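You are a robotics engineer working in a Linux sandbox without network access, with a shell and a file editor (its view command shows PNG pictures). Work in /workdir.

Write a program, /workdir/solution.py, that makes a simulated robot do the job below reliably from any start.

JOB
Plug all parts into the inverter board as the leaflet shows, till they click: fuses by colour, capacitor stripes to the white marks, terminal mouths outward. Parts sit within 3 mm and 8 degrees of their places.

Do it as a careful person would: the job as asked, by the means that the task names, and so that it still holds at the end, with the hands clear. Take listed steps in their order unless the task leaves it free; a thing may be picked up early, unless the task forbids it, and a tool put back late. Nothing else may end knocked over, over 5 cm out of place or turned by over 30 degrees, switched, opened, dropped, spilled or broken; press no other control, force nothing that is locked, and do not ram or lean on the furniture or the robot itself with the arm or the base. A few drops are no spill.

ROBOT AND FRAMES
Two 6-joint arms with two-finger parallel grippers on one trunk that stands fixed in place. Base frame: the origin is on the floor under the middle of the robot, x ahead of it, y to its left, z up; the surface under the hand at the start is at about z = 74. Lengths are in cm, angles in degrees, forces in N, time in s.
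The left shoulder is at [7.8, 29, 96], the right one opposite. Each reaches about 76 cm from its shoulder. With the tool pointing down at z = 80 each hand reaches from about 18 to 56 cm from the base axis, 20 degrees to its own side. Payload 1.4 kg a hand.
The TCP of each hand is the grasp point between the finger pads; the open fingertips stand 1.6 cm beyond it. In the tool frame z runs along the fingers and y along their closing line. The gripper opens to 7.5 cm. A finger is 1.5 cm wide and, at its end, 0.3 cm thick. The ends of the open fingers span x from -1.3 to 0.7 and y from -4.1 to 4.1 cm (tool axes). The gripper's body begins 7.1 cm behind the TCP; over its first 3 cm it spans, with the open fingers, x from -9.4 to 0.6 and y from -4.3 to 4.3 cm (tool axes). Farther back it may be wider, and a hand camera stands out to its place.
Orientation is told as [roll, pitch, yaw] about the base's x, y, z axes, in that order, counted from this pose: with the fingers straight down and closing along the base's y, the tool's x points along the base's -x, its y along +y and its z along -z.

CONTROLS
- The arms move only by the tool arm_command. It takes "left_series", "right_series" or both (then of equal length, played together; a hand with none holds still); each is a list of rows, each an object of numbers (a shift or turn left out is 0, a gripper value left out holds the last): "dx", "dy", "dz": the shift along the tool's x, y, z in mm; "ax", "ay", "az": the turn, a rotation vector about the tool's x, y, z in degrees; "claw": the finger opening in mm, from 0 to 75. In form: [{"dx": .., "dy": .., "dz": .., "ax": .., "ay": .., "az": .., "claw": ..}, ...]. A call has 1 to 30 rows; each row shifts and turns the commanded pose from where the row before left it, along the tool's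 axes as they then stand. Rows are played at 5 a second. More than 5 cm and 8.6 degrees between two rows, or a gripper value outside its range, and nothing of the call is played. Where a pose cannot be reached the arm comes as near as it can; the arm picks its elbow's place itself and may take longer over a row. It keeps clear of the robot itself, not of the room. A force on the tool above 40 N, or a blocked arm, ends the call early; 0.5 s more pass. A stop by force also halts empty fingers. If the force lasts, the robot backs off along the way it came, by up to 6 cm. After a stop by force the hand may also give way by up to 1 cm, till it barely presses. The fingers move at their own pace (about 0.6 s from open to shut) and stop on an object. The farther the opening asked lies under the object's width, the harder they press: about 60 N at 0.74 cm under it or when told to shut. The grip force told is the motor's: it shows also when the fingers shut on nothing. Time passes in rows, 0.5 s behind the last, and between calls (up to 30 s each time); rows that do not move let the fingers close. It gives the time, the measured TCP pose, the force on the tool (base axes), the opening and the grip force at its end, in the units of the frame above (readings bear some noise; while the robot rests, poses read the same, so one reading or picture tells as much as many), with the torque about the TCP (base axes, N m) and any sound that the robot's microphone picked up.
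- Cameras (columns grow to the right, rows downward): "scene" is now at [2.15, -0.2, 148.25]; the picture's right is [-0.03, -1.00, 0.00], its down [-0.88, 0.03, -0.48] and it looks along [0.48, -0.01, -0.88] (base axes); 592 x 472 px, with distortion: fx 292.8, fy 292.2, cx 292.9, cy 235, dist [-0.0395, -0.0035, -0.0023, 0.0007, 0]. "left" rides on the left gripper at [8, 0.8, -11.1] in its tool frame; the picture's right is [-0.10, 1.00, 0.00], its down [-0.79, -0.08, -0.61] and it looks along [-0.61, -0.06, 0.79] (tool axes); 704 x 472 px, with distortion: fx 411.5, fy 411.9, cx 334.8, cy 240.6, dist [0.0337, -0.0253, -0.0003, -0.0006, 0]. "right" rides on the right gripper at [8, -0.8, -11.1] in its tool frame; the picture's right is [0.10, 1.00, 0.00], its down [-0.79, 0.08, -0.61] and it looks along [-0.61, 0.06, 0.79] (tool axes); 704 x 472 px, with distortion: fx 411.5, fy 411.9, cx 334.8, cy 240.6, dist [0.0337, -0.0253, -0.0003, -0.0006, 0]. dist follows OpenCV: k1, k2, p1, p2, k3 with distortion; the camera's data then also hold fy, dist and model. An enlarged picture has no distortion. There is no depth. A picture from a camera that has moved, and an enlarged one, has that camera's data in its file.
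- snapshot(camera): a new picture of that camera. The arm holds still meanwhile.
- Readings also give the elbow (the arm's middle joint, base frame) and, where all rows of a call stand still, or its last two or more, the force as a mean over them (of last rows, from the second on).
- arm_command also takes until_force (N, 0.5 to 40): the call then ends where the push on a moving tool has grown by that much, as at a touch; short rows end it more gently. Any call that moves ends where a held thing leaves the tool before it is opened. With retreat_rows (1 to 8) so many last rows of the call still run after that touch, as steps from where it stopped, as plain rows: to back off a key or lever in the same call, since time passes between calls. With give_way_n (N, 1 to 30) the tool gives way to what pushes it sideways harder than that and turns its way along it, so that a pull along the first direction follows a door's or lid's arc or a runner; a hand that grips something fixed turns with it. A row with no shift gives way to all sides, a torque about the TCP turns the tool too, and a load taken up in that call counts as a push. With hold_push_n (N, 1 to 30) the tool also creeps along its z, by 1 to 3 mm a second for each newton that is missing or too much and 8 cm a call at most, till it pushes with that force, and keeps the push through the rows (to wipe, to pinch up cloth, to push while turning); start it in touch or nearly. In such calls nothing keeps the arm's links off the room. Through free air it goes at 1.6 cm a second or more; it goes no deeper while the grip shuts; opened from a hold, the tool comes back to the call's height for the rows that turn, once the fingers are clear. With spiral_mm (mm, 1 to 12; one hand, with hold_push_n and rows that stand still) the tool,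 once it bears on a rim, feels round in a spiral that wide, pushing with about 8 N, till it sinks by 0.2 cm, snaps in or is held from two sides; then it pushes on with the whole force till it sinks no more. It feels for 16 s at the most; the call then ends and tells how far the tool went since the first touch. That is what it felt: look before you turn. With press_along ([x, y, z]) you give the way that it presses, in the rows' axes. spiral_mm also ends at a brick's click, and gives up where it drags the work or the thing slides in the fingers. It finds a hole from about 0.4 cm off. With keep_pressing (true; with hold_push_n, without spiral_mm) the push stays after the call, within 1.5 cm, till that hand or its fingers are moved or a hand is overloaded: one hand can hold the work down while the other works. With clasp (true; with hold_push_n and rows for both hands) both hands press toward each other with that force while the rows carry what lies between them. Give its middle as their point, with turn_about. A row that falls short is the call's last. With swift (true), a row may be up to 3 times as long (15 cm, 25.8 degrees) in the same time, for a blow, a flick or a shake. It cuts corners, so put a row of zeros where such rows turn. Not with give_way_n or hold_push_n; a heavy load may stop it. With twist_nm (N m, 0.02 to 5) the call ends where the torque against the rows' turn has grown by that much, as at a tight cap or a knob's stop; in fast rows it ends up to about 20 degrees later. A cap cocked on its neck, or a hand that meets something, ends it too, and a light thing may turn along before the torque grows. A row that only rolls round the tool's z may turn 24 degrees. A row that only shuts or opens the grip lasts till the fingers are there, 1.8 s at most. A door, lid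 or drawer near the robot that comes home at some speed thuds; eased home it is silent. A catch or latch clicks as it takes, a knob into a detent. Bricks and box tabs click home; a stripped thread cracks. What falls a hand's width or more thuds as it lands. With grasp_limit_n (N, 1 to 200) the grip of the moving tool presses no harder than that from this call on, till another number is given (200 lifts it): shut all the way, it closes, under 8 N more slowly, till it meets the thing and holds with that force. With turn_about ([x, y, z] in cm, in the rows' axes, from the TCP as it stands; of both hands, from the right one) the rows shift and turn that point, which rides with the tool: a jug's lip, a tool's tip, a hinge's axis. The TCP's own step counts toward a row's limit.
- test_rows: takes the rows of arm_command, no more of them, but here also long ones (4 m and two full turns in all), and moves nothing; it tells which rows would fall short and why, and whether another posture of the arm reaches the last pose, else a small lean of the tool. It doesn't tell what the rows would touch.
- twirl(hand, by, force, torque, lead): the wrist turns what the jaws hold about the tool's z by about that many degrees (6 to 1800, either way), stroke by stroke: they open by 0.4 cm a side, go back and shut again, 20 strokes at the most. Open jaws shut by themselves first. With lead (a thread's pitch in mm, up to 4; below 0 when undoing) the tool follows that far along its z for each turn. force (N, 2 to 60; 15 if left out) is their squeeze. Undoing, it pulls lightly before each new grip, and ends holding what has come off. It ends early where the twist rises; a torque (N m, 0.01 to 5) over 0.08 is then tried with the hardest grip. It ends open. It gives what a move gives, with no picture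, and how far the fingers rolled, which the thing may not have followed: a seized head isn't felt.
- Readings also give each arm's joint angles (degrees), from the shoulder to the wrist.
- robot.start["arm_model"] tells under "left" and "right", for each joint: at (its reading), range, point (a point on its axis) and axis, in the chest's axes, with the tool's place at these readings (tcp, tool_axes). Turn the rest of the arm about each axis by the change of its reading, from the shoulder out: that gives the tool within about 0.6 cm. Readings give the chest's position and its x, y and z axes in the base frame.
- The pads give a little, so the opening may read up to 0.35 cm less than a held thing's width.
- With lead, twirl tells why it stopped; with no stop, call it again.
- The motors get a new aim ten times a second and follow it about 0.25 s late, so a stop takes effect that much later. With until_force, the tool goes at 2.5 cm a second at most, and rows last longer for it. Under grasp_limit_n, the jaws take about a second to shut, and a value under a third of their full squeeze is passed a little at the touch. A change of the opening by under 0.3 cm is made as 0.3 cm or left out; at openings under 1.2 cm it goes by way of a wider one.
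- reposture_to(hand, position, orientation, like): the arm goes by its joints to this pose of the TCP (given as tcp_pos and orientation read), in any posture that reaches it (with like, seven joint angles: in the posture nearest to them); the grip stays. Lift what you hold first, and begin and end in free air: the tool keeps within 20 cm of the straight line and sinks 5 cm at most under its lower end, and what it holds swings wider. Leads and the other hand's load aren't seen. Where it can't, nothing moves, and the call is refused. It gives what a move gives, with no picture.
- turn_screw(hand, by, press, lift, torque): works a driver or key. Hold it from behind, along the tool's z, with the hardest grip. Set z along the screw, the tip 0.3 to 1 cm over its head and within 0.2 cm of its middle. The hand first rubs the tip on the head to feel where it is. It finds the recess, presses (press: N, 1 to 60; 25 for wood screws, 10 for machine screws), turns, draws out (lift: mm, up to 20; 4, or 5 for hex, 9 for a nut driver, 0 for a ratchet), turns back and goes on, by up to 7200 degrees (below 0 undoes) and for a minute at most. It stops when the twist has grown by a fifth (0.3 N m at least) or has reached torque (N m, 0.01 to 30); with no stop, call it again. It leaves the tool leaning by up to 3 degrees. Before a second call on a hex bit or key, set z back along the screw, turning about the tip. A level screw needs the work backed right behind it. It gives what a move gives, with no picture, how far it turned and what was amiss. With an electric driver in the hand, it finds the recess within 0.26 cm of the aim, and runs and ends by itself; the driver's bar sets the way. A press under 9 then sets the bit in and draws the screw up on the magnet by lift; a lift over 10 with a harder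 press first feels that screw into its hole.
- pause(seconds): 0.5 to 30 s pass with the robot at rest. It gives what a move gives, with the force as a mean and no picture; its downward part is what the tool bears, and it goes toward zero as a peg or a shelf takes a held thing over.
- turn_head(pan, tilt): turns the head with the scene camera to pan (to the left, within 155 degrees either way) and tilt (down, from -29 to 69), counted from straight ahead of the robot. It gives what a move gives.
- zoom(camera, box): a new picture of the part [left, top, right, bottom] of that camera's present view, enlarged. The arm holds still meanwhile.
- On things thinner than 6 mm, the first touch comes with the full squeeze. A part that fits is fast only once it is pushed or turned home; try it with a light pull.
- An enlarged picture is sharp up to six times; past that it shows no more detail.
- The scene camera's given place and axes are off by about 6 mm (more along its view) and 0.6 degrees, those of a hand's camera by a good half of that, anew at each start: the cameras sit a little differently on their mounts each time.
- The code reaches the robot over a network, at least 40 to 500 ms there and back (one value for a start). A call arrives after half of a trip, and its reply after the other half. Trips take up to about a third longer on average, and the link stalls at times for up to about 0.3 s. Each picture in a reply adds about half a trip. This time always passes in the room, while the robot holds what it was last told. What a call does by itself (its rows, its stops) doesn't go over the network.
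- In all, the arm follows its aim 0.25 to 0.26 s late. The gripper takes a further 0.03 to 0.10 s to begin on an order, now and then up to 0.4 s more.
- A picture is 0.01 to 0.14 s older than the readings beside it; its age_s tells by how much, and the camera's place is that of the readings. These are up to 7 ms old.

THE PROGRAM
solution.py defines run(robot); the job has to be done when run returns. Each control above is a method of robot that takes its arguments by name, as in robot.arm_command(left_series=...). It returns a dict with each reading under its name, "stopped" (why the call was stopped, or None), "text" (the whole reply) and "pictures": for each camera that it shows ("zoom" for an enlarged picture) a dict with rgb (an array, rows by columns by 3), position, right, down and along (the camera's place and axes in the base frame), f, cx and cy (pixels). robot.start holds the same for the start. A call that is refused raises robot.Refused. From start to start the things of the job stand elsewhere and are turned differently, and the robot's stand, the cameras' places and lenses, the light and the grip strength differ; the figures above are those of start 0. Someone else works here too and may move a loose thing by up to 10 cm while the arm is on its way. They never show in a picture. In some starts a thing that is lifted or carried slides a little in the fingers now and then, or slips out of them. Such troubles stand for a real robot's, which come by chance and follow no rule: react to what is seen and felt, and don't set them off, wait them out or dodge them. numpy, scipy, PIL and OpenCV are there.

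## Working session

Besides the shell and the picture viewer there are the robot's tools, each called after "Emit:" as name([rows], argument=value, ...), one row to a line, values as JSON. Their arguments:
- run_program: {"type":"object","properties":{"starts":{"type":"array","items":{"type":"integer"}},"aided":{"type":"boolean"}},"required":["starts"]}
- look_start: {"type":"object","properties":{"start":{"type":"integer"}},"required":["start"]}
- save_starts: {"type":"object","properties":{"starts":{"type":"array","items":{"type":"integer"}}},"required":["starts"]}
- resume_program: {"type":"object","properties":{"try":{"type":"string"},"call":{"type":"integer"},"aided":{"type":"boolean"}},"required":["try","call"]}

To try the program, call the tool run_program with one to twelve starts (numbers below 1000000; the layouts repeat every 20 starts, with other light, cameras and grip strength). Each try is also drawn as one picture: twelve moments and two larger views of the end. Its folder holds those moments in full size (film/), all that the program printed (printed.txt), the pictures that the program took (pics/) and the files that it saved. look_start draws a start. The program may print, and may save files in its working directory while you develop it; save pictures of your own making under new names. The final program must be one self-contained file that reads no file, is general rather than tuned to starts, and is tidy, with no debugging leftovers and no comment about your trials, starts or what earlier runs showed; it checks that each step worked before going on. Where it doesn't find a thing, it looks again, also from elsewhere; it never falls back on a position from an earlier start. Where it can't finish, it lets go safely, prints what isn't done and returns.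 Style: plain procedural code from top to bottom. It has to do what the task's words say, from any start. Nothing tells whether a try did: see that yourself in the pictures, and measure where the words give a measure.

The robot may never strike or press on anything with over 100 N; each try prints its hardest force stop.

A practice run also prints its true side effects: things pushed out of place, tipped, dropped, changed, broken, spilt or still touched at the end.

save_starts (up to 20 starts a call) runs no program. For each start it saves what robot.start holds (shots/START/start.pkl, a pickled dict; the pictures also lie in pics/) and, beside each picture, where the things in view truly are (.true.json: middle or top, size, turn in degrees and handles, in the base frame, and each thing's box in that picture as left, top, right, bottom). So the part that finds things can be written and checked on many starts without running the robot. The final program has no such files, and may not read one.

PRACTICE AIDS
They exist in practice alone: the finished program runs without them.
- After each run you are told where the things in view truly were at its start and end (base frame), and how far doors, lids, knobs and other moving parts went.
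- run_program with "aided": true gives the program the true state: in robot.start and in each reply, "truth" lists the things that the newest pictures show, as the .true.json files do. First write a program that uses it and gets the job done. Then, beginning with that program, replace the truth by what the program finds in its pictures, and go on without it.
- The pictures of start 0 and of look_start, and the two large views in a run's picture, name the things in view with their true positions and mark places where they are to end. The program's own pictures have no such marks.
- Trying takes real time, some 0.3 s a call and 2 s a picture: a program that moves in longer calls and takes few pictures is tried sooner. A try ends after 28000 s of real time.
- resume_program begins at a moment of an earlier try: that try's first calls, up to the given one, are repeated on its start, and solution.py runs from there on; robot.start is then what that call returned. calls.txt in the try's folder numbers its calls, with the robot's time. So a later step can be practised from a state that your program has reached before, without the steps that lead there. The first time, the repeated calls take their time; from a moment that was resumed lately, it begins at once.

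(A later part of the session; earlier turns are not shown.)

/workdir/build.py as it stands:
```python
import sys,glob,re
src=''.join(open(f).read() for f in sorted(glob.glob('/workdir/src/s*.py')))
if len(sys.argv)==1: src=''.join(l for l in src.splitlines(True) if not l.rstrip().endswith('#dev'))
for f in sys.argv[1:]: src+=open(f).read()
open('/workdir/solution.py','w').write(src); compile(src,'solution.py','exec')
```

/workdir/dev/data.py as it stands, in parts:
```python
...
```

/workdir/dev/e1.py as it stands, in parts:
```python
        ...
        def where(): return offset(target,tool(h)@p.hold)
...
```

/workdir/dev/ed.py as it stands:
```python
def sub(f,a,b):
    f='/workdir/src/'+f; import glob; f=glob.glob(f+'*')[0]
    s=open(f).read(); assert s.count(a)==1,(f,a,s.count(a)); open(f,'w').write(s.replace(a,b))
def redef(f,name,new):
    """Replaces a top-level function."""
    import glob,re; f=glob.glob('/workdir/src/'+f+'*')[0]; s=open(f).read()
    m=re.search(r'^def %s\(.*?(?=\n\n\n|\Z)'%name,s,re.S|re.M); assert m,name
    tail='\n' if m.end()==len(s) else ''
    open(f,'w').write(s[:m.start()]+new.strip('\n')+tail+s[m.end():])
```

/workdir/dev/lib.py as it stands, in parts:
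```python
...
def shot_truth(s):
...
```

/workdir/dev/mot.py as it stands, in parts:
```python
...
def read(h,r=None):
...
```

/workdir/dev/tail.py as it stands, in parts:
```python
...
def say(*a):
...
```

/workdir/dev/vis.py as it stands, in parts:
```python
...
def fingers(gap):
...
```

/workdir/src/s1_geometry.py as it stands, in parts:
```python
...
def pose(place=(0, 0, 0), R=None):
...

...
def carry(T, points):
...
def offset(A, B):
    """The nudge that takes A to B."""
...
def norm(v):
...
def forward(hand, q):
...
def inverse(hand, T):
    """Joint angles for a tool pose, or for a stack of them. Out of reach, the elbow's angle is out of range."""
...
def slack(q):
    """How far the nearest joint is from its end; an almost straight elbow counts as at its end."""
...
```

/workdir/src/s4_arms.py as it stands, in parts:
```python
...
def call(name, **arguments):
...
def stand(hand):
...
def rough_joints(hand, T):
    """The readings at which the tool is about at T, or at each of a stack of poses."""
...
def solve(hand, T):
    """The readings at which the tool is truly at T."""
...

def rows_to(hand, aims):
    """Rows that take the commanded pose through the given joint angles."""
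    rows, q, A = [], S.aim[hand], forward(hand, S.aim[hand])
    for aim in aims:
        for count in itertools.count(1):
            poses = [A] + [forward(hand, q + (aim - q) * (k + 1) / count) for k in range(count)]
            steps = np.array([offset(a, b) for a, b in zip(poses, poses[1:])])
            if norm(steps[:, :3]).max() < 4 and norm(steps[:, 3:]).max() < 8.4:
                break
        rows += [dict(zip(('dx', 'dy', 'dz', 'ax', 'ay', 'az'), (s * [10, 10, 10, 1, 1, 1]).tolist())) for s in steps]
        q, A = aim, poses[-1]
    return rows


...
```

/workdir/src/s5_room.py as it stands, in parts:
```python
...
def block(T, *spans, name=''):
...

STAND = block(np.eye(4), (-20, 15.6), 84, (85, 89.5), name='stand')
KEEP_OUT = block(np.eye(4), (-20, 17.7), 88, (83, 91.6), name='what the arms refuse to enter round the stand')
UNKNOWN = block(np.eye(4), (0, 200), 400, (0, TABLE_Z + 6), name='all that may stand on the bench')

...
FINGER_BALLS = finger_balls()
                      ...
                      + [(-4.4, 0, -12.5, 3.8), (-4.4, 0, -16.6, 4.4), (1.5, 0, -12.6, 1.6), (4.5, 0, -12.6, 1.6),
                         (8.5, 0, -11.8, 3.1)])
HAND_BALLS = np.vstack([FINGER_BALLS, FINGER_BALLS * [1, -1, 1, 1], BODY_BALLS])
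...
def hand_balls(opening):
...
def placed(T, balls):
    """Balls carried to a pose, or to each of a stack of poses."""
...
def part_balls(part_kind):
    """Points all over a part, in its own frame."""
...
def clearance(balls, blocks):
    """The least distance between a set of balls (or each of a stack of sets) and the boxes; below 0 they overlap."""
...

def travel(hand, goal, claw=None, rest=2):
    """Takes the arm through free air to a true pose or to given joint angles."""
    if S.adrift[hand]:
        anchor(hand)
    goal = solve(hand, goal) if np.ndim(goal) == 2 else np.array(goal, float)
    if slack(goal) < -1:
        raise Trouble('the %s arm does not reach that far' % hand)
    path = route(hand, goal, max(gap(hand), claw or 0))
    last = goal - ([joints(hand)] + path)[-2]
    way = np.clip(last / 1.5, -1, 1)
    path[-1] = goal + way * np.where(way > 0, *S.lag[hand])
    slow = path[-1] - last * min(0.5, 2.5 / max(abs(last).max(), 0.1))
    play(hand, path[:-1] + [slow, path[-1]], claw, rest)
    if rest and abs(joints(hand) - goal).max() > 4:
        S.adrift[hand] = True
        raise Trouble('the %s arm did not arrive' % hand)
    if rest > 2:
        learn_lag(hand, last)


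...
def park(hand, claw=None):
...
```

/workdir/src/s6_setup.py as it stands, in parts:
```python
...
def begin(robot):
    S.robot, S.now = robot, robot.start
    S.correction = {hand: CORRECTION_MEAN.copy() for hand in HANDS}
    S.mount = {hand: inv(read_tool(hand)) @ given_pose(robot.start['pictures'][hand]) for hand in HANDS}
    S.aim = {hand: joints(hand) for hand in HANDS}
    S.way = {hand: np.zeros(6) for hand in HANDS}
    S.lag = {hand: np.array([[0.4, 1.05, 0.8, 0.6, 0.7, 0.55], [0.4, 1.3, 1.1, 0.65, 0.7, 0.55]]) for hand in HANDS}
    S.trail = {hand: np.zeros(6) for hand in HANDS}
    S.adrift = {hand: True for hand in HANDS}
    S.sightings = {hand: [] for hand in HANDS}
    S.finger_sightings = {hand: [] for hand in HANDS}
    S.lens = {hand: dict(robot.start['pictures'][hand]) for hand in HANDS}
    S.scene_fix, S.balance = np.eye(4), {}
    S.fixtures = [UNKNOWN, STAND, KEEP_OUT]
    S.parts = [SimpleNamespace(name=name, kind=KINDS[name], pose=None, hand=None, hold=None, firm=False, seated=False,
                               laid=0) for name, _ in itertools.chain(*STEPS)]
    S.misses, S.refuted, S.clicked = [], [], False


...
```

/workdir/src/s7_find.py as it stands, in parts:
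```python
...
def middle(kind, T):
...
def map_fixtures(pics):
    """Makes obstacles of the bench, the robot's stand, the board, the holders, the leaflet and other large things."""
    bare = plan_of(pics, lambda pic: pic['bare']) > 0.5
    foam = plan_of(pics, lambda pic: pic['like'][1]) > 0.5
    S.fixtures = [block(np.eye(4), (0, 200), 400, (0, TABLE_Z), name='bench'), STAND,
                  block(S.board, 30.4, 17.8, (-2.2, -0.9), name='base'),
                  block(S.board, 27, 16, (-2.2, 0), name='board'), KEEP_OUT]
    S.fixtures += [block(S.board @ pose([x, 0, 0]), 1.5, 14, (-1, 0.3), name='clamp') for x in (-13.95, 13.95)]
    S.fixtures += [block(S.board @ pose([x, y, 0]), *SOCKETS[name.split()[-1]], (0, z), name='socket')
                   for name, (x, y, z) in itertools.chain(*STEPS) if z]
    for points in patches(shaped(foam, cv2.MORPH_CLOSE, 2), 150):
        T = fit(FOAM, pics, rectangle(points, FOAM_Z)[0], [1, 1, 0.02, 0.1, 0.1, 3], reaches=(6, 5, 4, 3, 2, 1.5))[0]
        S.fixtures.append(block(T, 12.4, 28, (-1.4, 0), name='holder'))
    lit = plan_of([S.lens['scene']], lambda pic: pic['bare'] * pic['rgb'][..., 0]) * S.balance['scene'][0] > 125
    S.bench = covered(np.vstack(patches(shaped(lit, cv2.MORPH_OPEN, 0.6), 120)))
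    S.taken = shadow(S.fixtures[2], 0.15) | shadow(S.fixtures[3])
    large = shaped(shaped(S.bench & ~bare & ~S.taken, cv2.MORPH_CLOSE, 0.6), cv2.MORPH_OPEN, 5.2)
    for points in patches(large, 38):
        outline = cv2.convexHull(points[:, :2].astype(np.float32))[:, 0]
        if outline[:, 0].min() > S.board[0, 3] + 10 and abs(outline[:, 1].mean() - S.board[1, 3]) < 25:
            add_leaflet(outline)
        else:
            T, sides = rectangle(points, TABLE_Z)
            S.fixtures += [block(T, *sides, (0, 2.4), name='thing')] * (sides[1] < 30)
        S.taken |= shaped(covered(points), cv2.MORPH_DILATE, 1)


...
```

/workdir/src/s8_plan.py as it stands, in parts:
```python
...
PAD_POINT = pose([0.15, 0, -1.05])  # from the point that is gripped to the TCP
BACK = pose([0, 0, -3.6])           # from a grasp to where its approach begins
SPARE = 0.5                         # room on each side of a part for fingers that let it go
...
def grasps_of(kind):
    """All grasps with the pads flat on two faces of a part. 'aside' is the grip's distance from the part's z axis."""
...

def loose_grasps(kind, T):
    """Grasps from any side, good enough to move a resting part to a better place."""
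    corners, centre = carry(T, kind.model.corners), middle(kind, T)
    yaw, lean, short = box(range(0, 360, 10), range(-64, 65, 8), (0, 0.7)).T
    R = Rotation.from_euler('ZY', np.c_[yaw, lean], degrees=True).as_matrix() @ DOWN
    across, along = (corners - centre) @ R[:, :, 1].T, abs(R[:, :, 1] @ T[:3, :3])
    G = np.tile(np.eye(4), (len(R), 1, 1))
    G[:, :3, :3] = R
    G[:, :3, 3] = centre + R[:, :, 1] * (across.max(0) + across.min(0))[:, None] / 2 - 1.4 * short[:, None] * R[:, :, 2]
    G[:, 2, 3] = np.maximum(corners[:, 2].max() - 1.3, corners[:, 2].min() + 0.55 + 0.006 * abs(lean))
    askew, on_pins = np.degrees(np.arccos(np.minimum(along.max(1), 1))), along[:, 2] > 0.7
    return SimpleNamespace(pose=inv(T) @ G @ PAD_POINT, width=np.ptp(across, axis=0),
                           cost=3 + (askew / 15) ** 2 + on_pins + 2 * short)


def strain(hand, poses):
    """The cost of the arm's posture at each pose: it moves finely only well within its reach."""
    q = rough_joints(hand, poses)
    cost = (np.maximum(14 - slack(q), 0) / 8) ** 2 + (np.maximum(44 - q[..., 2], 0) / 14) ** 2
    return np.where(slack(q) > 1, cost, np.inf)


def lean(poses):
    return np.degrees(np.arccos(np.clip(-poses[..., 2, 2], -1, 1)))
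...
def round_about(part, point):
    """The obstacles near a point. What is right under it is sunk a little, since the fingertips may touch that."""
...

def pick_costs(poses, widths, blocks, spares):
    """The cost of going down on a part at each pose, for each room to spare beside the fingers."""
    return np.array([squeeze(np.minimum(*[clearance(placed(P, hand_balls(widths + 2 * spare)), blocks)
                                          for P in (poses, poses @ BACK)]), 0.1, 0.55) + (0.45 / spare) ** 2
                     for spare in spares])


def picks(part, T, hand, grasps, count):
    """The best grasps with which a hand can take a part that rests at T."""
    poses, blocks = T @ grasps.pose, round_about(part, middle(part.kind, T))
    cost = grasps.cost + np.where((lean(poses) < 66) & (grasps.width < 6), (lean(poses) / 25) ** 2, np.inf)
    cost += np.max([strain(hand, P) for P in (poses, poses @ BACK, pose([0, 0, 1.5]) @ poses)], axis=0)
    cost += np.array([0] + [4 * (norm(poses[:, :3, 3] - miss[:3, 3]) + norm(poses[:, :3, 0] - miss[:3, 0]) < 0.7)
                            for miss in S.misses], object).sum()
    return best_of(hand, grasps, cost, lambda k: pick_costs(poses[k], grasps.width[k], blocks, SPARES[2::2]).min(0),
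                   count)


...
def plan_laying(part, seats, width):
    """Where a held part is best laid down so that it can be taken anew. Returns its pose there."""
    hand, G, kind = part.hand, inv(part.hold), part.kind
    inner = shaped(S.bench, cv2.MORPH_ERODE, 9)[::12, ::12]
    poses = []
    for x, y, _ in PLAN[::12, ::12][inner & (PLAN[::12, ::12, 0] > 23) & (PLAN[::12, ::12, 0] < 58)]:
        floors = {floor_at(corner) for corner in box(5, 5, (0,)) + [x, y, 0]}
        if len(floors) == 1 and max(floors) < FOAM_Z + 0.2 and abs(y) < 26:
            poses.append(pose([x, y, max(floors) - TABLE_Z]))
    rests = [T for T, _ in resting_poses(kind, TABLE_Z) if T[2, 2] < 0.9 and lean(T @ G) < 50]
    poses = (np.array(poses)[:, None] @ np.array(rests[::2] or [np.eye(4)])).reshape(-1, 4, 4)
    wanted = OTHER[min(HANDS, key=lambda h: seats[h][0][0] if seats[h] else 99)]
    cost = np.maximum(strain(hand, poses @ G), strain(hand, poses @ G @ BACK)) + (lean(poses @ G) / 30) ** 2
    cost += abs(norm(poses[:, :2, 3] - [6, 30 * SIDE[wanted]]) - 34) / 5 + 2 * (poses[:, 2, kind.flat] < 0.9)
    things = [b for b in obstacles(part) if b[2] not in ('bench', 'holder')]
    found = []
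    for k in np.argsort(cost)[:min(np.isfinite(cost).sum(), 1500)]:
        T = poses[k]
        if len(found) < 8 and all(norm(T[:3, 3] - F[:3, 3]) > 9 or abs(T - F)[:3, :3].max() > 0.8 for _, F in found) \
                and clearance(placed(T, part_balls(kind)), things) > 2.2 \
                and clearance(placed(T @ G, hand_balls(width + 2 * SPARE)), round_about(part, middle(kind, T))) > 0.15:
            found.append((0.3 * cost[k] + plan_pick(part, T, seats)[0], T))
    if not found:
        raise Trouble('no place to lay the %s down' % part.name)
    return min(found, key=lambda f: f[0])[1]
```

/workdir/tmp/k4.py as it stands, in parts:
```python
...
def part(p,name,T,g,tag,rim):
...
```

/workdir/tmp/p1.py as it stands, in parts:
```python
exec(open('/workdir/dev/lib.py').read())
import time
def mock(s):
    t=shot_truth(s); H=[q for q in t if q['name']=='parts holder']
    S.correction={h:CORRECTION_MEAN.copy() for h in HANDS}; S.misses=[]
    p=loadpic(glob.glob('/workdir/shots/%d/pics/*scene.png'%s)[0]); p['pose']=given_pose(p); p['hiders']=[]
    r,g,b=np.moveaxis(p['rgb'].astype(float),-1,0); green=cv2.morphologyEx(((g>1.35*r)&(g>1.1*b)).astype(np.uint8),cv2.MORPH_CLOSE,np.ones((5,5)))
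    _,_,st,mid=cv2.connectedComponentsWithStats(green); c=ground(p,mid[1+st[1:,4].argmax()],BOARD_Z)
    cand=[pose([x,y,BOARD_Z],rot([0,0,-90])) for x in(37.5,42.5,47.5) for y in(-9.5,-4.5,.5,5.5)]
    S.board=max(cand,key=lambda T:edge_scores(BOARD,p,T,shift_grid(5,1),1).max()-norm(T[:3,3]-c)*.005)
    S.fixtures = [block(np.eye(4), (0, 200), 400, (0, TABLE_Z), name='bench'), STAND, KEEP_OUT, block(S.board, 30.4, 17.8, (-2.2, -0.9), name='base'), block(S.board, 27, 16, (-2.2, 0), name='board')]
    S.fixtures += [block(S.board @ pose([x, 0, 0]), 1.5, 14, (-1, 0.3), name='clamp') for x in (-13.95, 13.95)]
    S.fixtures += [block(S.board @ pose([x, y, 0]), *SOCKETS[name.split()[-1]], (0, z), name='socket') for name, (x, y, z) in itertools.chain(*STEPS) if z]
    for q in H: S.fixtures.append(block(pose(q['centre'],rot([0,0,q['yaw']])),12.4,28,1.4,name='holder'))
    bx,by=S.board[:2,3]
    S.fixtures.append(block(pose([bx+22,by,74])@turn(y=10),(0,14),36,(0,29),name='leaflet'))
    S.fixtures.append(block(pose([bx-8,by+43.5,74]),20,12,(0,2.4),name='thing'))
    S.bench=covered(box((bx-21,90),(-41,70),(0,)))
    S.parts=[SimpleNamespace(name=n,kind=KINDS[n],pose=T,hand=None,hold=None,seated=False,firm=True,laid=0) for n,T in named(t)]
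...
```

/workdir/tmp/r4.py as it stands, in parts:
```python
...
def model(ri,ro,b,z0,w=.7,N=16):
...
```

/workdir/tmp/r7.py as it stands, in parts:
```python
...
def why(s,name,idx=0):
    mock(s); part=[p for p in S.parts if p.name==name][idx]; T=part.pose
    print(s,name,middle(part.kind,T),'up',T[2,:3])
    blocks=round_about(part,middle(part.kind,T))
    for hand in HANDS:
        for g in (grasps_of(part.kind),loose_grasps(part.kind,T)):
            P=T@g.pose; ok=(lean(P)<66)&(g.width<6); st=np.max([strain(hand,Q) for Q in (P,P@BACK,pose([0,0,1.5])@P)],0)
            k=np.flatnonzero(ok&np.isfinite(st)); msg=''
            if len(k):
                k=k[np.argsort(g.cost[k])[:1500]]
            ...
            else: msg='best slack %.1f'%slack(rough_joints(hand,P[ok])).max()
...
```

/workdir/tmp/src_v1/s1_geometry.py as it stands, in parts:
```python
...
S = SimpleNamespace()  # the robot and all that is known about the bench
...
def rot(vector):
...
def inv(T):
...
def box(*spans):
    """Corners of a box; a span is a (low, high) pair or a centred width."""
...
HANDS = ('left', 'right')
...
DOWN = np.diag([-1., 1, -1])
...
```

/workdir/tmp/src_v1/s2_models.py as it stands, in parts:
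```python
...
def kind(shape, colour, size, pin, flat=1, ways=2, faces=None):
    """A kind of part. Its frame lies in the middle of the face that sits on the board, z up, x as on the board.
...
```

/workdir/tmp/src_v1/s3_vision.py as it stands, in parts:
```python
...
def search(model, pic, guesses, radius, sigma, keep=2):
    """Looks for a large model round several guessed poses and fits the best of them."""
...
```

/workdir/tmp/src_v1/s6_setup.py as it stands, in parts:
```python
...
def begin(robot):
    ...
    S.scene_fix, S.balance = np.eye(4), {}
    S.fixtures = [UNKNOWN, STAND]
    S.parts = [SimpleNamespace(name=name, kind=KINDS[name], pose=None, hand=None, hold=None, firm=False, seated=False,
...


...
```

View /workdir/tmp/m.png

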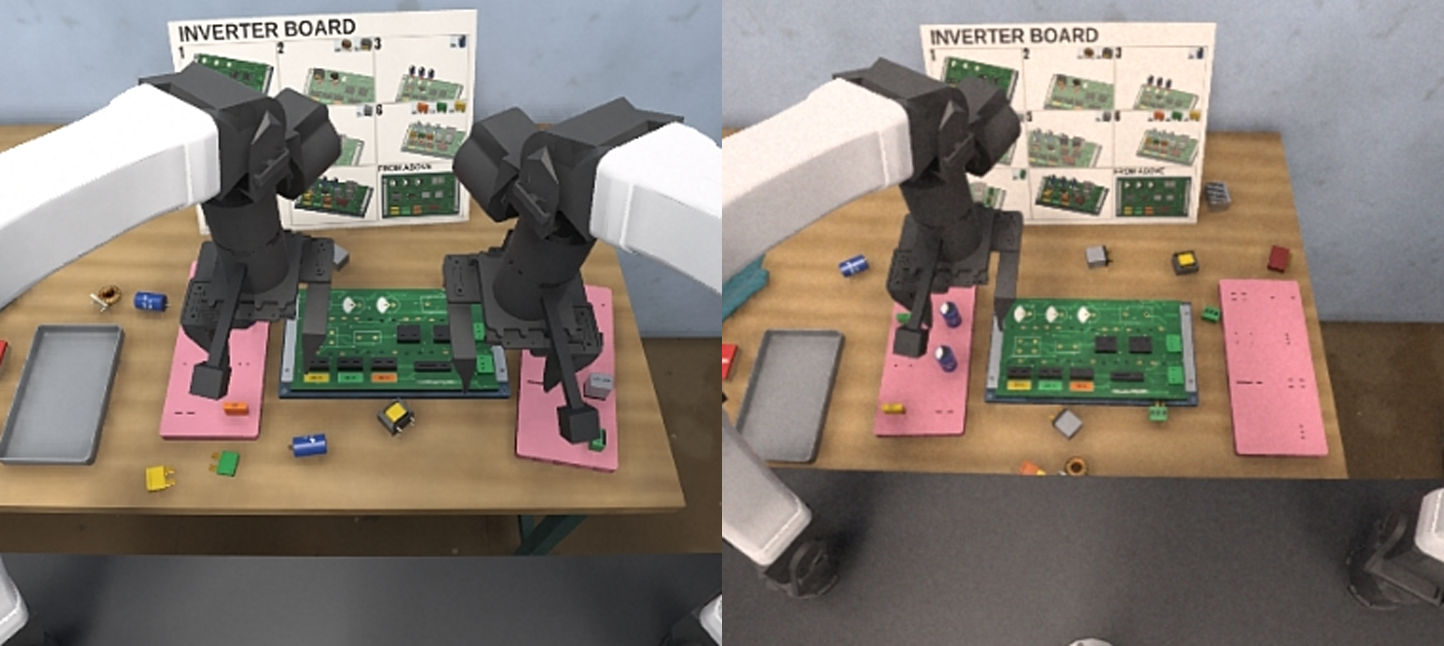

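```bash
cd /workdir; cat > dev/x1.py <<'E'
def run(robot):
    begin(robot); S.correction={h:np.zeros(24) for h in HANDS}; out=[]; rng=np.random.default_rng(0)
    for h in HANDS: park(h)
    hand='left'; n=0
    while n<170:
        R=rot([0,0,rng.uniform(0,360)])@rot([0,rng.uniform(-45,45),0])@rot([rng.uniform(-20,20),0,0])@DOWN
        z=rng.choice([76,76,76,80,86]); y=rng.uniform(0,10)
        P=[pose([x,y,z],R) for x in np.arange(30,12,-.65)]
        qs=inverse(hand,np.array(P)); room=np.array([clearance(placed(T,hand_balls(4.)),[STAND]) for T in P])
        k=np.flatnonzero(room>-2)
        if room[0]<3 or room[-1]>-1 or slack(qs[k]).min()<3: continue
        n+=1
        q0=S.aim[hand]; mids=[forward(hand,q0+(qs[0]-q0)*s) for s in (0,.5)]
        seq=mids+P[:len(k)]
        rows=[dict(zip(('dx','dy','dz','ax','ay','az'),(offset(a,b)*[10,10,10,1,1,1]).tolist())) for a,b in zip(seq,seq[1:])]
        rows[0]['claw']=40.
        try: r=robot.test_rows(left_series=rows); t=r['text']
        except robot.Refused as e: t='REFUSED '+str(e)
        out.append((seq[1:],t))
        if n<4: say(t[:1200])
    pickle.dump(out,open('tests.pkl','wb'))
E
python3 build.py dev/tail.py dev/x1.py
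```

```text
(no output)
```

Emit:
run_program(starts=[13])

```text
start 13: the program ran to its end; ended at 26 s after 174 calls; force stops 0; side effects: none; picture: runs/015_start13/film.png
truly, at the start (base frame, cm): smoothing capacitor middle [51.8, 38.9, 75.2], turned -61.0 degrees; smoothing capacitor middle [34.4, 21.2, 77.0], turned -88.0 degrees; smoothing capacitor middle [41.6, 21.5, 77.0], turned -88.0 degrees; heat sink middle [67.1, -21.0, 75.2], turned -173.0 degrees; drive transformer middle [53.0, -14.1, 75.5], turned -77.0 degrees; ring choke middle [19.4, 2.6, 74.8], turned 60.0 degrees; changeover relay middle [54.2, -0.4, 75.0], turned -169.0 degrees; changeover relay middle [26.1, 4.0, 75.0], turned -41.0 degrees; blade fuse middle [27.0, 27.8, 75.9], turned -88.0 degrees; blade fuse middle [41.4, 28.3, 75.9], turned -88.0 degrees; blade fuse middle [18.8, 8.4, 74.4], turned 156.0 degrees; driver module middle [54.5, -30.0, 74.6], turned 162.0 degrees; terminal plug middle [44.1, -17.7, 74.8], turned 60.0 degrees; terminal plug middle [28.0, -8.8, 75.2], turned 180.0 degrees; parts holder middle [37.9, 24.8, 74.7], turned -88.0 degrees; parts holder middle [35.9, -25.5, 74.7], turned -90.0 degrees
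truly, at the end (base frame, cm): smoothing capacitor middle [51.8, 38.9, 75.2], turned -61.0 degrees; smoothing capacitor middle [34.4, 21.2, 77.0], turned -88.0 degrees; smoothing capacitor middle [41.6, 21.5, 77.0], turned -88.0 degrees; heat sink middle [67.1, -21.0, 75.2], turned -173.0 degrees; drive transformer middle [53.0, -14.1, 75.5], turned -77.0 degrees; ring choke middle [19.4, 2.6, 74.8], turned 60.0 degrees; changeover relay middle [54.2, -0.4, 75.0], turned -169.0 degrees; changeover relay middle [26.1, 4.0, 75.0], turned -41.0 degrees; blade fuse middle [27.0, 27.8, 75.9], turned -88.0 degrees; blade fuse middle [41.4, 28.3, 75.9], turned -88.0 degrees; blade fuse middle [18.8, 8.4, 74.4], turned 156.0 degrees; driver module middle [54.5, -30.0, 74.6], turned 162.0 degrees; terminal plug middle [44.1, -17.7, 74.8], turned 60.0 degrees; terminal plug middle [28.0, -8.8, 75.2], turned 180.0 degrees; multimeter middle [23.5, 56.5, 75.1], turned -90.0 degrees; tray middle [29.5, 44.0, 75.1], turned -90.0 degrees
```

```bash
cd /workdir; export OMP_NUM_THREADS=1; cut -c1-700 runs/015_start13/out.txt | head -12
```

```text
[4 7s] left hand would fall short: row 13, 14, 15, 16, 17, 18 (row 13: the arm would meet the robot's body; short by 0.7 cm and 0.0 degrees; no clear posture reaches the last pose from here; it does with the tool turned by [-1.0, 30.0, -1.0] degrees about the base axes)
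[4 7s] every row is in reach
[4 7s] every row is in reach
```

```bash
cd /workdir; export OMP_NUM_THREADS=1; cat > tmp/r8.py <<'E'
exec(open('/workdir/dev/lib.py').read())
D=pickle.load(open('runs/015_start13/tests.pkl','rb')); B=[];F=[]
for seq,t in D:
    m=re.search(r"row (\d+): the arm would meet the robot's body; short by (\S+) cm",t)
    if m and int(m[1])>2: T=pose([.33,0,0])@seq[int(m[1])-1]; B.append(T)
    elif 'every row' in t: F.append(seq[-1])
    else: print(t[:110])
pickle.dump((B,F),open('tmp/bound.pkl','wb'))
def rep(T):
    b=placed(T,hand_balls(4.)); r=np.array([clearance(x[None],[STAND]) for x in b]); k=r.argmin()
    return r[k],hand_balls(4.)[k,:3],b[k,:3]
print(len(B),len(F))
for nm,L in (('blocked',B),('free',F)):
    G={}
    for T in L:
        r,l,w=rep(T); G.setdefault((tuple(l.round(0).tolist()),'below' if w[2]<85 else 'above' if w[2]>89.5 else 'side'),[]).append(r)
    for k in sorted(G): print(nm,k,np.sort(G[k]).round(1))
E
python3 tmp/r8.py
```

```text
left hand would fall short: row 2, 3, 4, 5, 6, 7, 8, 9, 10, 11 (row 2: the arm would meet the robot's body; sh
133 36
blocked ((-8.0, -5.0, -7.0), 'above') [0.4 0.7]
blocked ((-8.0, -4.0, -9.0), 'above') [-0.3  0.1  0.2  0.4]
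blocked ((-8.0, -4.0, -9.0), 'below') [0.6 0.7 0.9 1.  1.  1.4 1.4 1.6 2.1 2.3]
blocked ((-8.0, -4.0, -9.0), 'side') [0.2 0.6 0.6 0.8 0.8 1.  1.  1.1 1.1 1.1 1.2 1.2 1.2 1.2 1.3 1.3 1.4 1.6 1.6 1.7 1.8 2.2 2.2 2.5]
blocked ((-8.0, -1.0, -9.0), 'side') [-1.3]
blocked ((-6.0, -4.0, -5.0), 'side') [-0.9]
blocked ((-4.0, -4.0, -4.0), 'above') [0.4]
blocked ((-4.0, 0.0, -17.0), 'above') [-0.5  2. ]
blocked ((-4.0, 0.0, -17.0), 'side') [-0.8 -0.7 -0.4  1.9]
blocked ((-3.0, -4.0, -9.0), 'below') [2.6]
blocked ((-3.0, -4.0, -9.0), 'side') [1.2]
blocked ((-3.0, -3.0, -2.0), 'above') [1.8]
blocked ((-3.0, -3.0, -2.0), 'side') [-0.3  0.2  0.4  0.8]
blocked ((-3.0, 4.0, -9.0), 'above') [0.5]
blocked ((-0.0, -4.0, -9.0), 'below') [0.7 1.8 2. ]
blocked ((-0.0, -4.0, -9.0), 'side') [0.1 0.7 1.3 1.5 1.6 1.9 2. ]
blocked ((-0.0, 4.0, -9.0), 'below') [2.6]
blocked ((1.0, -4.0, -5.0), 'above') [0.7 0.9 0.9]
blocked ((1.0, -4.0, -5.0), 'side') [-0.2]
blocked ((1.0, -4.0, -4.0), 'above') [0.9 2.  2.1 2.3]
blocked ((1.0, -4.0, -4.0), 'side') [0.4 0.6]
blocked ((1.0, -2.0, 1.0), 'below') [1.2]
blocked ((1.0, -2.0, 1.0), 'side') [1.1]
blocked ((1.0, -2.0, 2.0), 'below') [0.9]
blocked ((1.0, -2.0, 2.0), 'side') [1.8 1.9]
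blocked ((1.0, 2.0, 1.0), 'below') [0.9]
blocked ((1.0, 2.0, 1.0), 'side') [1.2]
blocked ((1.0, 2.0, 2.0), 'below') [0.9]
blocked ((1.0, 2.0, 2.0), 'side') [1.3 1.7]
blocked ((1.0, 4.0, -5.0), 'above') [0.9 1.5]
blocked ((1.0, 4.0, -4.0), 'above') [-0.1  0.5  1.7]
blocked ((1.0, 4.0, -4.0), 'side') [-0.   0.4  0.4]
blocked ((1.0, 5.0, -7.0), 'side') [1.6 1.7]
blocked ((8.0, 0.0, -12.0), 'above') [-1.6 -1.3 -1.1 -0.9 -0.7 -0.7 -0.1 -0.1  0.2  0.4  0.5  0.6  1.1  1.4  2.   2.1  2.3  2.8]
blocked ((8.0, 0.0, -12.0), 'below') [-1.4 -1.3 -1.2 -0.9  0.1  0.3  0.5  2.1  2.4]
blocked ((8.0, 0.0, -12.0), 'side') [-1.3 -0.7 -0.6 -0.6 -0.  -0.   1.5  1.6]
free ((8.0, 0.0, -12.0), 'above') [-2.  -2.  -1.9 -1.8 -1.7 -1.7 -1.7 -1.7 -1.7 -1.6 -1.6 -1.5 -1.5 -1.5 -1.4 -1.4]
free ((8.0, 0.0, -12.0), 'side') [-2.  -2.  -1.9 -1.9 -1.8 -1.7 -1.7 -1.7 -1.7 -1.7 -1.6 -1.6 -1.6 -1.6 -1.6 -1.6 -1.4 -1.4 -1.4 -1.4]
```

```bash
cd /workdir; export OMP_NUM_THREADS=1; cat > tmp/r9.py <<'E'
exec(open('/workdir/dev/lib.py').read())
from scipy.optimize import least_squares
B,F=map(np.array,pickle.load(open('tmp/bound.pkl','rb')))
def dist(P,x):
    balls=x[2:].reshape(-1,4); b=placed(P,balls); dx=b[...,0]-15.6; dz=np.maximum(x[0]-b[...,2],b[...,2]-x[1])
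    return (np.hypot(np.maximum(dx,0),np.maximum(dz,0))+np.minimum(np.maximum(dx,dz),0)-balls[:,3]).min(-1)
def res(x): return np.r_[dist(B,x),np.minimum(dist(F,x)-.1,0),.01*x[3::4]]
rng=np.random.default_rng(0)
for n in (3,4,5,7):
    best=None
    for t in range(25):
        x=np.r_[85,89.5,np.c_[rng.uniform(-7,1,n),rng.normal(0,1.5,n),np.linspace(1,-17,n)+rng.normal(0,1.5,n),np.linspace(3,7,n)].ravel()]
        r=least_squares(res,x,loss='soft_l1',f_scale=.3,max_nfev=40)
        if best is None or r.cost<best.cost: best=r
    print(n,'%.2f'%best.cost,best.x[:2],np.percentile(dist(B,best.x),[2,10,50,90,98]),dist(F,best.x).min()); print(best.x[2:].reshape(-1,4).round(1).tolist())
E
time python3 tmp/r9.py
```

```text
3 10.83 [81.08 85.57] [-1.33 -0.52  0.03  0.7   1.24] -1.7460931794594785
[[-1.9, -0.2, -4.1, 6.6], [-7.3, -3.9, -6.8, 3.4], [5.0, 1.0, -12.1, 4.3]]
4 6.89 [77.98 85.91] [-0.76 -0.47 -0.01  0.47  1.45] -0.33963599287530233
[[-0.4, -3.5, -0.0, 2.0], [-1.0, 2.9, 0.1, 2.6], [-8.3, -5.0, -6.0, 2.0], [1.8, 0.4, -11.0, 5.5]]
5 4.33 [77.83 85.64] [-0.71 -0.4   0.02  0.29  0.61] -0.4217340306594144
[[-0.7, 3.1, 0.3, 2.2], [-0.4, -3.4, 0.2, 2.0], [-3.0, 0.4, -7.9, 7.3], [-8.4, -5.2, -5.9, 1.8], [8.7, 1.1, -12.8, 2.0]]
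7 4.54 [80.19 85.17] [-0.99 -0.31  0.    0.28  0.55] -1.405668025215138
[[-0.4, -3.2, 0.5, 2.1], [-0.5, 3.1, 0.6, 2.1], [-4.2, -0.0, -7.1, 3.3], [-2.5, 0.2, -6.9, 7.2], [8.8, 1.1, -12.5, 2.1], [-7.8, -4.6, -6.0, 2.6], [-2.8, 1.2, -12.8, 6.4]]
real	0m15.625s
user	0m15.475s
sys	0m0.076s
```

```bash
cd /workdir; export OMP_NUM_THREADS=1; cat > tmp/r10.py <<'E'
exec(open('/workdir/dev/lib.py').read())
from scipy.optimize import least_squares
B,F=map(np.array,pickle.load(open('tmp/bound.pkl','rb')))
nf=2*len(FINGER_BALLS); group=np.r_[np.zeros(nf,int),np.ones(16,int),2,2,3,3,4]
def dist(P,x,op,arg=False):
    balls=hand_balls(op); b=placed(P,balls); dx=b[...,0]-x[2]; dz=np.maximum(x[0]-b[...,2],b[...,2]-x[1])
    d=(np.hypot(np.maximum(dx,0),np.maximum(dz,0))+np.minimum(np.maximum(dx,dz),0)-balls[:,3]-x[3:][group])
    return (d.min(-1),balls[d.argmin(-1)],b[np.arange(len(b)),d.argmin(-1)]) if arg else d.min(-1)
for op in (4.,7.5):
    def res(x): return np.r_[dist(B,x,op),np.minimum(dist(F,x,op)-.1,0),.05*x[3:]]
    best=min([least_squares(res,np.r_[a,b,15.6,np.zeros(5)],loss='soft_l1',f_scale=.3) for a in (76,80,84) for b in (85,88)],key=lambda r:r.cost)
    print(op,'%.2f'%best.cost,best.x,np.percentile(dist(B,best.x,op),[2,10,50,90,98]),dist(F,best.x,op).min())
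d,l,w=dist(B,best.x,7.5,True)
for k in np.argsort(d)[np.r_[:8,-8:0]]: print('%.2f'%d[k],l[k],w[k],'lean %d'%lean(B[k]))
E
time python3 tmp/r10.py
```

```text
4.0 7.20 [79.34 88.06 17.87 -0.56 -2.39 -3.01 -1.37 -3.76] [-0.88 -0.58  0.01  0.46  0.8 ] -0.4439496575725216
7.5 7.21 [79.6  87.53 16.99 -0.94 -0.9  -2.13 -0.39 -2.9 ] [-0.82 -0.53  0.01  0.52  0.95] -0.6870131853481072
-1.12 [ 0.7  -6.65 -7.1   0.3 ] [15.24  7.1  84.76  0.3 ] lean 34
-0.84 [-1.48 -6.65 -7.1   0.3 ] [15.52  0.65 81.12  0.3 ] lean 24
-0.84 [ 0.7   6.65 -7.1   0.3 ] [15.52 11.56 85.59  0.3 ] lean 14
-0.81 [ 0.7  -6.65 -7.1   0.3 ] [15.55  9.49 82.04  0.3 ] lean 8
-0.71 [ 0.7   6.65 -7.1   0.3 ] [15.65 10.88 83.3   0.3 ] lean 7
-0.71 [ 0.7   6.65 -7.1   0.3 ] [15.65 11.37 81.68  0.3 ] lean 26
-0.64 [ 0.7  -6.65 -7.1   0.3 ] [15.72  9.48 82.33  0.3 ] lean 35
-0.63 [ 0.7   6.65 -7.1   0.3 ] [15.73  7.5  82.4   0.3 ] lean 5
0.71 [ 0.72  5.93 -5.2   0.23] [17.01  9.84 80.53  0.23] lean 42
0.76 [-8.  -4.  -8.7  1.9] [18.75  5.53 85.6   1.9 ] lean 11
0.80 [-8.   -6.65 -7.1   0.3 ] [17.02  6.01 87.69  0.3 ] lean 36
0.85 [  8.5   0.  -11.8   3.1] [18.04 -3.9  85.95  3.1 ] lean 11
0.89 [-8.   -6.65 -7.1   0.3 ] [17.25  7.49 87.09  0.3 ] lean 27
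1.06 [-8.   -6.65 -7.1   0.3 ] [17.41  1.38 87.2   0.3 ] lean 29
1.08 [-8.   -6.65 -7.1   0.3 ] [17.44  7.87 86.75  0.3 ] lean 32
1.64 [  8.5   0.  -11.8   3.1] [18.83 -4.99 84.1   3.1 ] lean 21
real	0m6.914s
user	0m6.791s
sys	0m0.112s
```

```bash
cd /workdir; cat > tmp/e2.py <<'E'
import sys; sys.path.insert(0,'/workdir/dev')
from ed import *
sub('s5',"""STAND = block(np.eye(4), (-20, 15.6), 84, (85, 89.5), name='stand')
KEEP_OUT = block(np.eye(4), (-20, 17.7), 88, (83, 91.6), name='what the arms refuse to enter round the stand')
""","""STAND = block(np.eye(4), (-20, 16.3), 84, (80.2, 86.4), name='stand')
""")
sub('s6',"[UNKNOWN, STAND, KEEP_OUT]","[UNKNOWN, STAND]")
sub('s7',"name='board'), KEEP_OUT]","name='board')]")
redef('s8','loose_grasps','''
def loose_grasps(kind, T):
    """Grasps from any side, also askew, banked or near an end: good enough to move a resting part to a better place."""
    corners, centre = carry(T, kind.model.corners), middle(kind, T)
    bottom, top = corners[:, 2].min(), corners[:, 2].max()
    yaw, bank, lean, aside, depth = box(range(0, 360, 10), (0, -10, 10), range(-60, 61, 6), np.arange(-1.6, 1.7, 0.8),
                                        (1.3, 0.6)).T
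    level = Rotation.from_euler('Z', yaw[:, None], degrees=True).as_matrix()
    spans = (carry(T, part_balls(kind)[:, :3]) - centre) @ level
    low, high = spans.min(1), spans.max(1)
    width, rise = (high - low)[:, 1], np.sin(np.radians(abs(bank)))
    G = np.tile(np.eye(4), (len(yaw), 1, 1))
    G[:, :3, :3] = Rotation.from_euler('ZXY', np.c_[yaw, bank, lean], degrees=True).as_matrix() @ DOWN
    G[:, :3, 3] = centre + level[:, :, 1] * (high + low)[:, 1:2] / 2 + level[:, :, 0] * aside[:, None]
    tips = 0.55 + 0.006 * abs(lean)
    G[:, 2, 3] = np.maximum(top - depth, bottom + tips + (width / 2 + 0.4) * rise)
    overlap = top - G[:, 2, 3] + tips - width / 2 * rise
    along = abs(level[:, :, 1] @ T[:3, :3])
    askew, on_pins = np.degrees(np.arccos(np.minimum(along.max(1), 1))), along[:, 2] > 0.7
    cost = 3 + (askew / 15) ** 2 * (1 + abs(aside)) + on_pins + 2 * abs(aside) + 12 * rise + 2 * np.maximum(1.5 - overlap, 0)
    k = (overlap > 0.3) & (aside > low[:, 0] + 0.4) & (aside < high[:, 0] - 0.4) & (cost < 20)
    return SimpleNamespace(pose=inv(T) @ G[k] @ PAD_POINT, width=width[k], cost=cost[k])
''')
redef('s8','squeeze','''
def squeeze(room, scant, ample, least=None):
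    """The cost of having only so much room."""
    cost = 4 * (np.maximum(ample - room, 0) / (ample - scant)) ** 2
    return np.where(room > (scant if least is None else least), cost, np.inf)
''')
redef('s8','pick_costs','''
def pick_costs(poses, widths, blocks, spares):
    """The cost of going down on a part at each pose, for each room to spare beside the fingers."""
    costs = []
    for spare in spares:
        balls = np.concatenate([placed(P, hand_balls(widths + 2 * spare)) for P in (poses, poses @ BACK)], 1)
        costs.append(squeeze(clearance(balls, blocks), 0.1, 0.55, -0.25) + (0.45 / spare) ** 2
                     + 2 * np.maximum(1.6 - clearance(balls, [STAND]), 0))
    return np.array(costs)
''')
sub('s8',"""                and clearance(placed(T @ G, hand_balls(width + 2 * SPARE)), round_about(part, middle(kind, T))) > 0.15:""",
"""                and clearance(placed(T @ G, hand_balls(7.5)), [STAND]) > 1.8 \\
                and clearance(placed(T @ G, hand_balls(width + 2 * SPARE)), round_about(part, middle(kind, T))) > 0.15:""")
sub('s8',"""    cost += np.array([0] + [4 * (norm(poses[:, :3, 3] - miss[:3, 3]) + norm(poses[:, :3, 0] - miss[:3, 0]) < 0.7)
                            for miss in S.misses], object).sum()
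""","""    for miss in S.misses:
        cost += 4 * (norm(poses[:, :3, 3] - miss[:3, 3]) + 4 * norm(poses[:, :3, 0] - miss[:3, 0]) < 1.3)
""")
sub('s5',"""def travel(hand""",'''def allowed(hand, poses):
    """Whether the arm's own guard lets it reach these poses so close to the stand."""
    if clearance(placed(np.array(poses), hand_balls(7.5)), [STAND]).min() > 3:
        return True
    aims = [S.aim[hand], (S.aim[hand] + solve(hand, poses[0])) / 2] + [solve(hand, T) for T in poses]
    rows = [row(offset(forward(hand, a), forward(hand, b))) for a, b in zip(aims, aims[1:])]
    return "robot's body" not in call('test_rows', **{hand + '_series': rows})['text']


def travel(hand''')
sub('s4',"""        rows += [dict(zip(('dx', 'dy', 'dz', 'ax', 'ay', 'az'), (s * [10, 10, 10, 1, 1, 1]).tolist())) for s in steps]
""","""        rows += [row(step) for step in steps]
""")
sub('s4',"""def rows_to(hand""",'''def row(step):
    return dict(zip(('dx', 'dy', 'dz', 'ax', 'ay', 'az'), (step * [10, 10, 10, 1, 1, 1]).tolist()))


def rows_to(hand''')
E
python3 tmp/e2.py && sed -i 's/STAND, KEEP_OUT, /STAND, /' tmp/p1.py && export OMP_NUM_THREADS=1; cat > tmp/r11.py <<'E'
__name__='x'; exec(open('/workdir/tmp/p1.py').read())
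def best(s,name,idx,shifts):
  for sh in shifts:
    mock(s); part=[p for p in S.parts if p.name==name][idx]; part.pose=T=pose(sh)@part.pose; t0=time.time()
    tk=sorted([t for hand in HANDS for g in (grasps_of(part.kind),loose_grasps(part.kind,T)) for t in picks(part,T,hand,g,1)],key=lambda t:t[0])
    if not tk: print(s,name,sh,'none'); continue
    c,h,G,w=tk[0]; P=T@G; b=placed(P,hand_balls(w+.7))
    print(s,name,sh,'%.1f'%c,h,'w %.1f lean %d bank %d'%(w,lean(P),np.degrees(np.arcsin(P[2,1]))),'pad',(P@inv(PAD_POINT))[:3,3]-middle(part.kind,T),'q',rough_joints(h,P).round(),'stand %.1f room %.2f'%(clearance(b,[STAND]),clearance(b,round_about(part,middle(part.kind,T)))),'%.0fs'%(time.time()-t0))
best(7,'heat sink',0,[(-1,0,0),(0,0,0),(1,0,0),(2,0,0)]); best(13,'choke',0,[(0,0,0),(-1,0,0)]); best(13,'orange fuse',0,[(0,0,0),(-1,0,0)]); best(13,'terminal',1,[(0,0,0)]); best(3,'transformer',0,[(0,0,0),(1,0,0),(2,0,0)])
E
python3 tmp/r11.py
```

```text
7 heat sink (-1, 0, 0) 17.0 right w 5.0 lean 48 bank -10 pad [-1.23 -1.03  0.16] q [ -1.  86.  22.  27.  66. -36.] stand 42.8 room 0.47 1s
7 heat sink (0, 0, 0) none
7 heat sink (1, 0, 0) none
7 heat sink (2, 0, 0) none
13 choke (0, 0, 0) 3.3 left w 3.4 lean 21 bank 0 pad [-0.8   0.46  0.27] q [56. 49. 94. 55. 81. 24.] stand 0.7 room 0.66 2s
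13 choke (-1, 0, 0) 3.4 left w 3.4 lean 21 bank 0 pad [-0.52  0.3   0.26] q [57. 48. 95. 55. 81. 25.] stand 0.7 room 0.65 1s
13 orange fuse (0, 0, 0) 9.5 left w 3.4 lean 30 bank 0 pad [ 0.02 -0.01  0.33] q [ 29.  30. 141.  14.  61.  77.] stand 0.8 room 0.53 2s
13 orange fuse (-1, 0, 0) 10.5 left w 3.5 lean 24 bank 0 pad [-0.18 -0.5   0.3 ] q [ 49.  43. 110.  48.  79.  27.] stand 0.5 room 0.42 1s
13 terminal (0, 0, 0) 7.4 left w 2.4 lean 9 bank 0 pad [-0.32  0.    0.42] q [53. 62. 61. 62. 83. 53.] stand 3.0 room -0.01 1s
3 transformer (0, 0, 0) 8.1 right w 3.8 lean 48 bank 0 pad [ 0.07 -0.39  0.19] q [ 3. 74. 45. 12. 85. -5.] stand 38.8 room 1.21 0s
3 transformer (1, 0, 0) 8.4 right w 3.8 lean 48 bank 0 pad [ 0.07 -0.39  0.19] q [ 3. 79. 36. 17. 85. -5.] stand 39.8 room 1.21 0s
3 transformer (2, 0, 0) 10.2 right w 3.8 lean 48 bank 0 pad [-0.72 -0.53  0.19] q [ 3. 80. 33. 18. 85. -5.] stand 40.0 room 1.21 0s
```

```bash
cd /workdir; export OMP_NUM_THREADS=1; sed -i 's/(8.5, 0, -11.8, 3.1)/(8.6, 0, -12, 2.3)/' src/s5_room.py; cat > tmp/r12.py <<'E'
src=open('/workdir/tmp/r11.py').read(); exec(src[:src.index("best(7,")])
best(7,'heat sink',0,[(-1,0,0),(0,0,0),(1,0,0),(2,0,0)]); print([q for q in shot_truth(7) if q['name']=='heat sink'])
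E
python3 tmp/r12.py
```

```text
7 heat sink (-1, 0, 0) 13.6 right w 5.0 lean 54 bank -10 pad [-0.61 -0.51  0.58] q [ -2.  81.  36.  14.  62. -34.] stand 43.6 room 0.51 1s
7 heat sink (0, 0, 0) 15.9 right w 5.0 lean 54 bank -10 pad [-1.23 -1.03  0.58] q [ -3.  83.  31.  17.  62. -35.] stand 44.0 room 0.51 0s
7 heat sink (1, 0, 0) none
7 heat sink (2, 0, 0) none
[{'name': 'heat sink', 'centre': [76.1, -26.1, 75.2], 'size': [4.6, 2.4, 4.2], 'yaw': 137.0, 'tilt': 90, 'foot_top_z': [74.0, 76.4]}]
```

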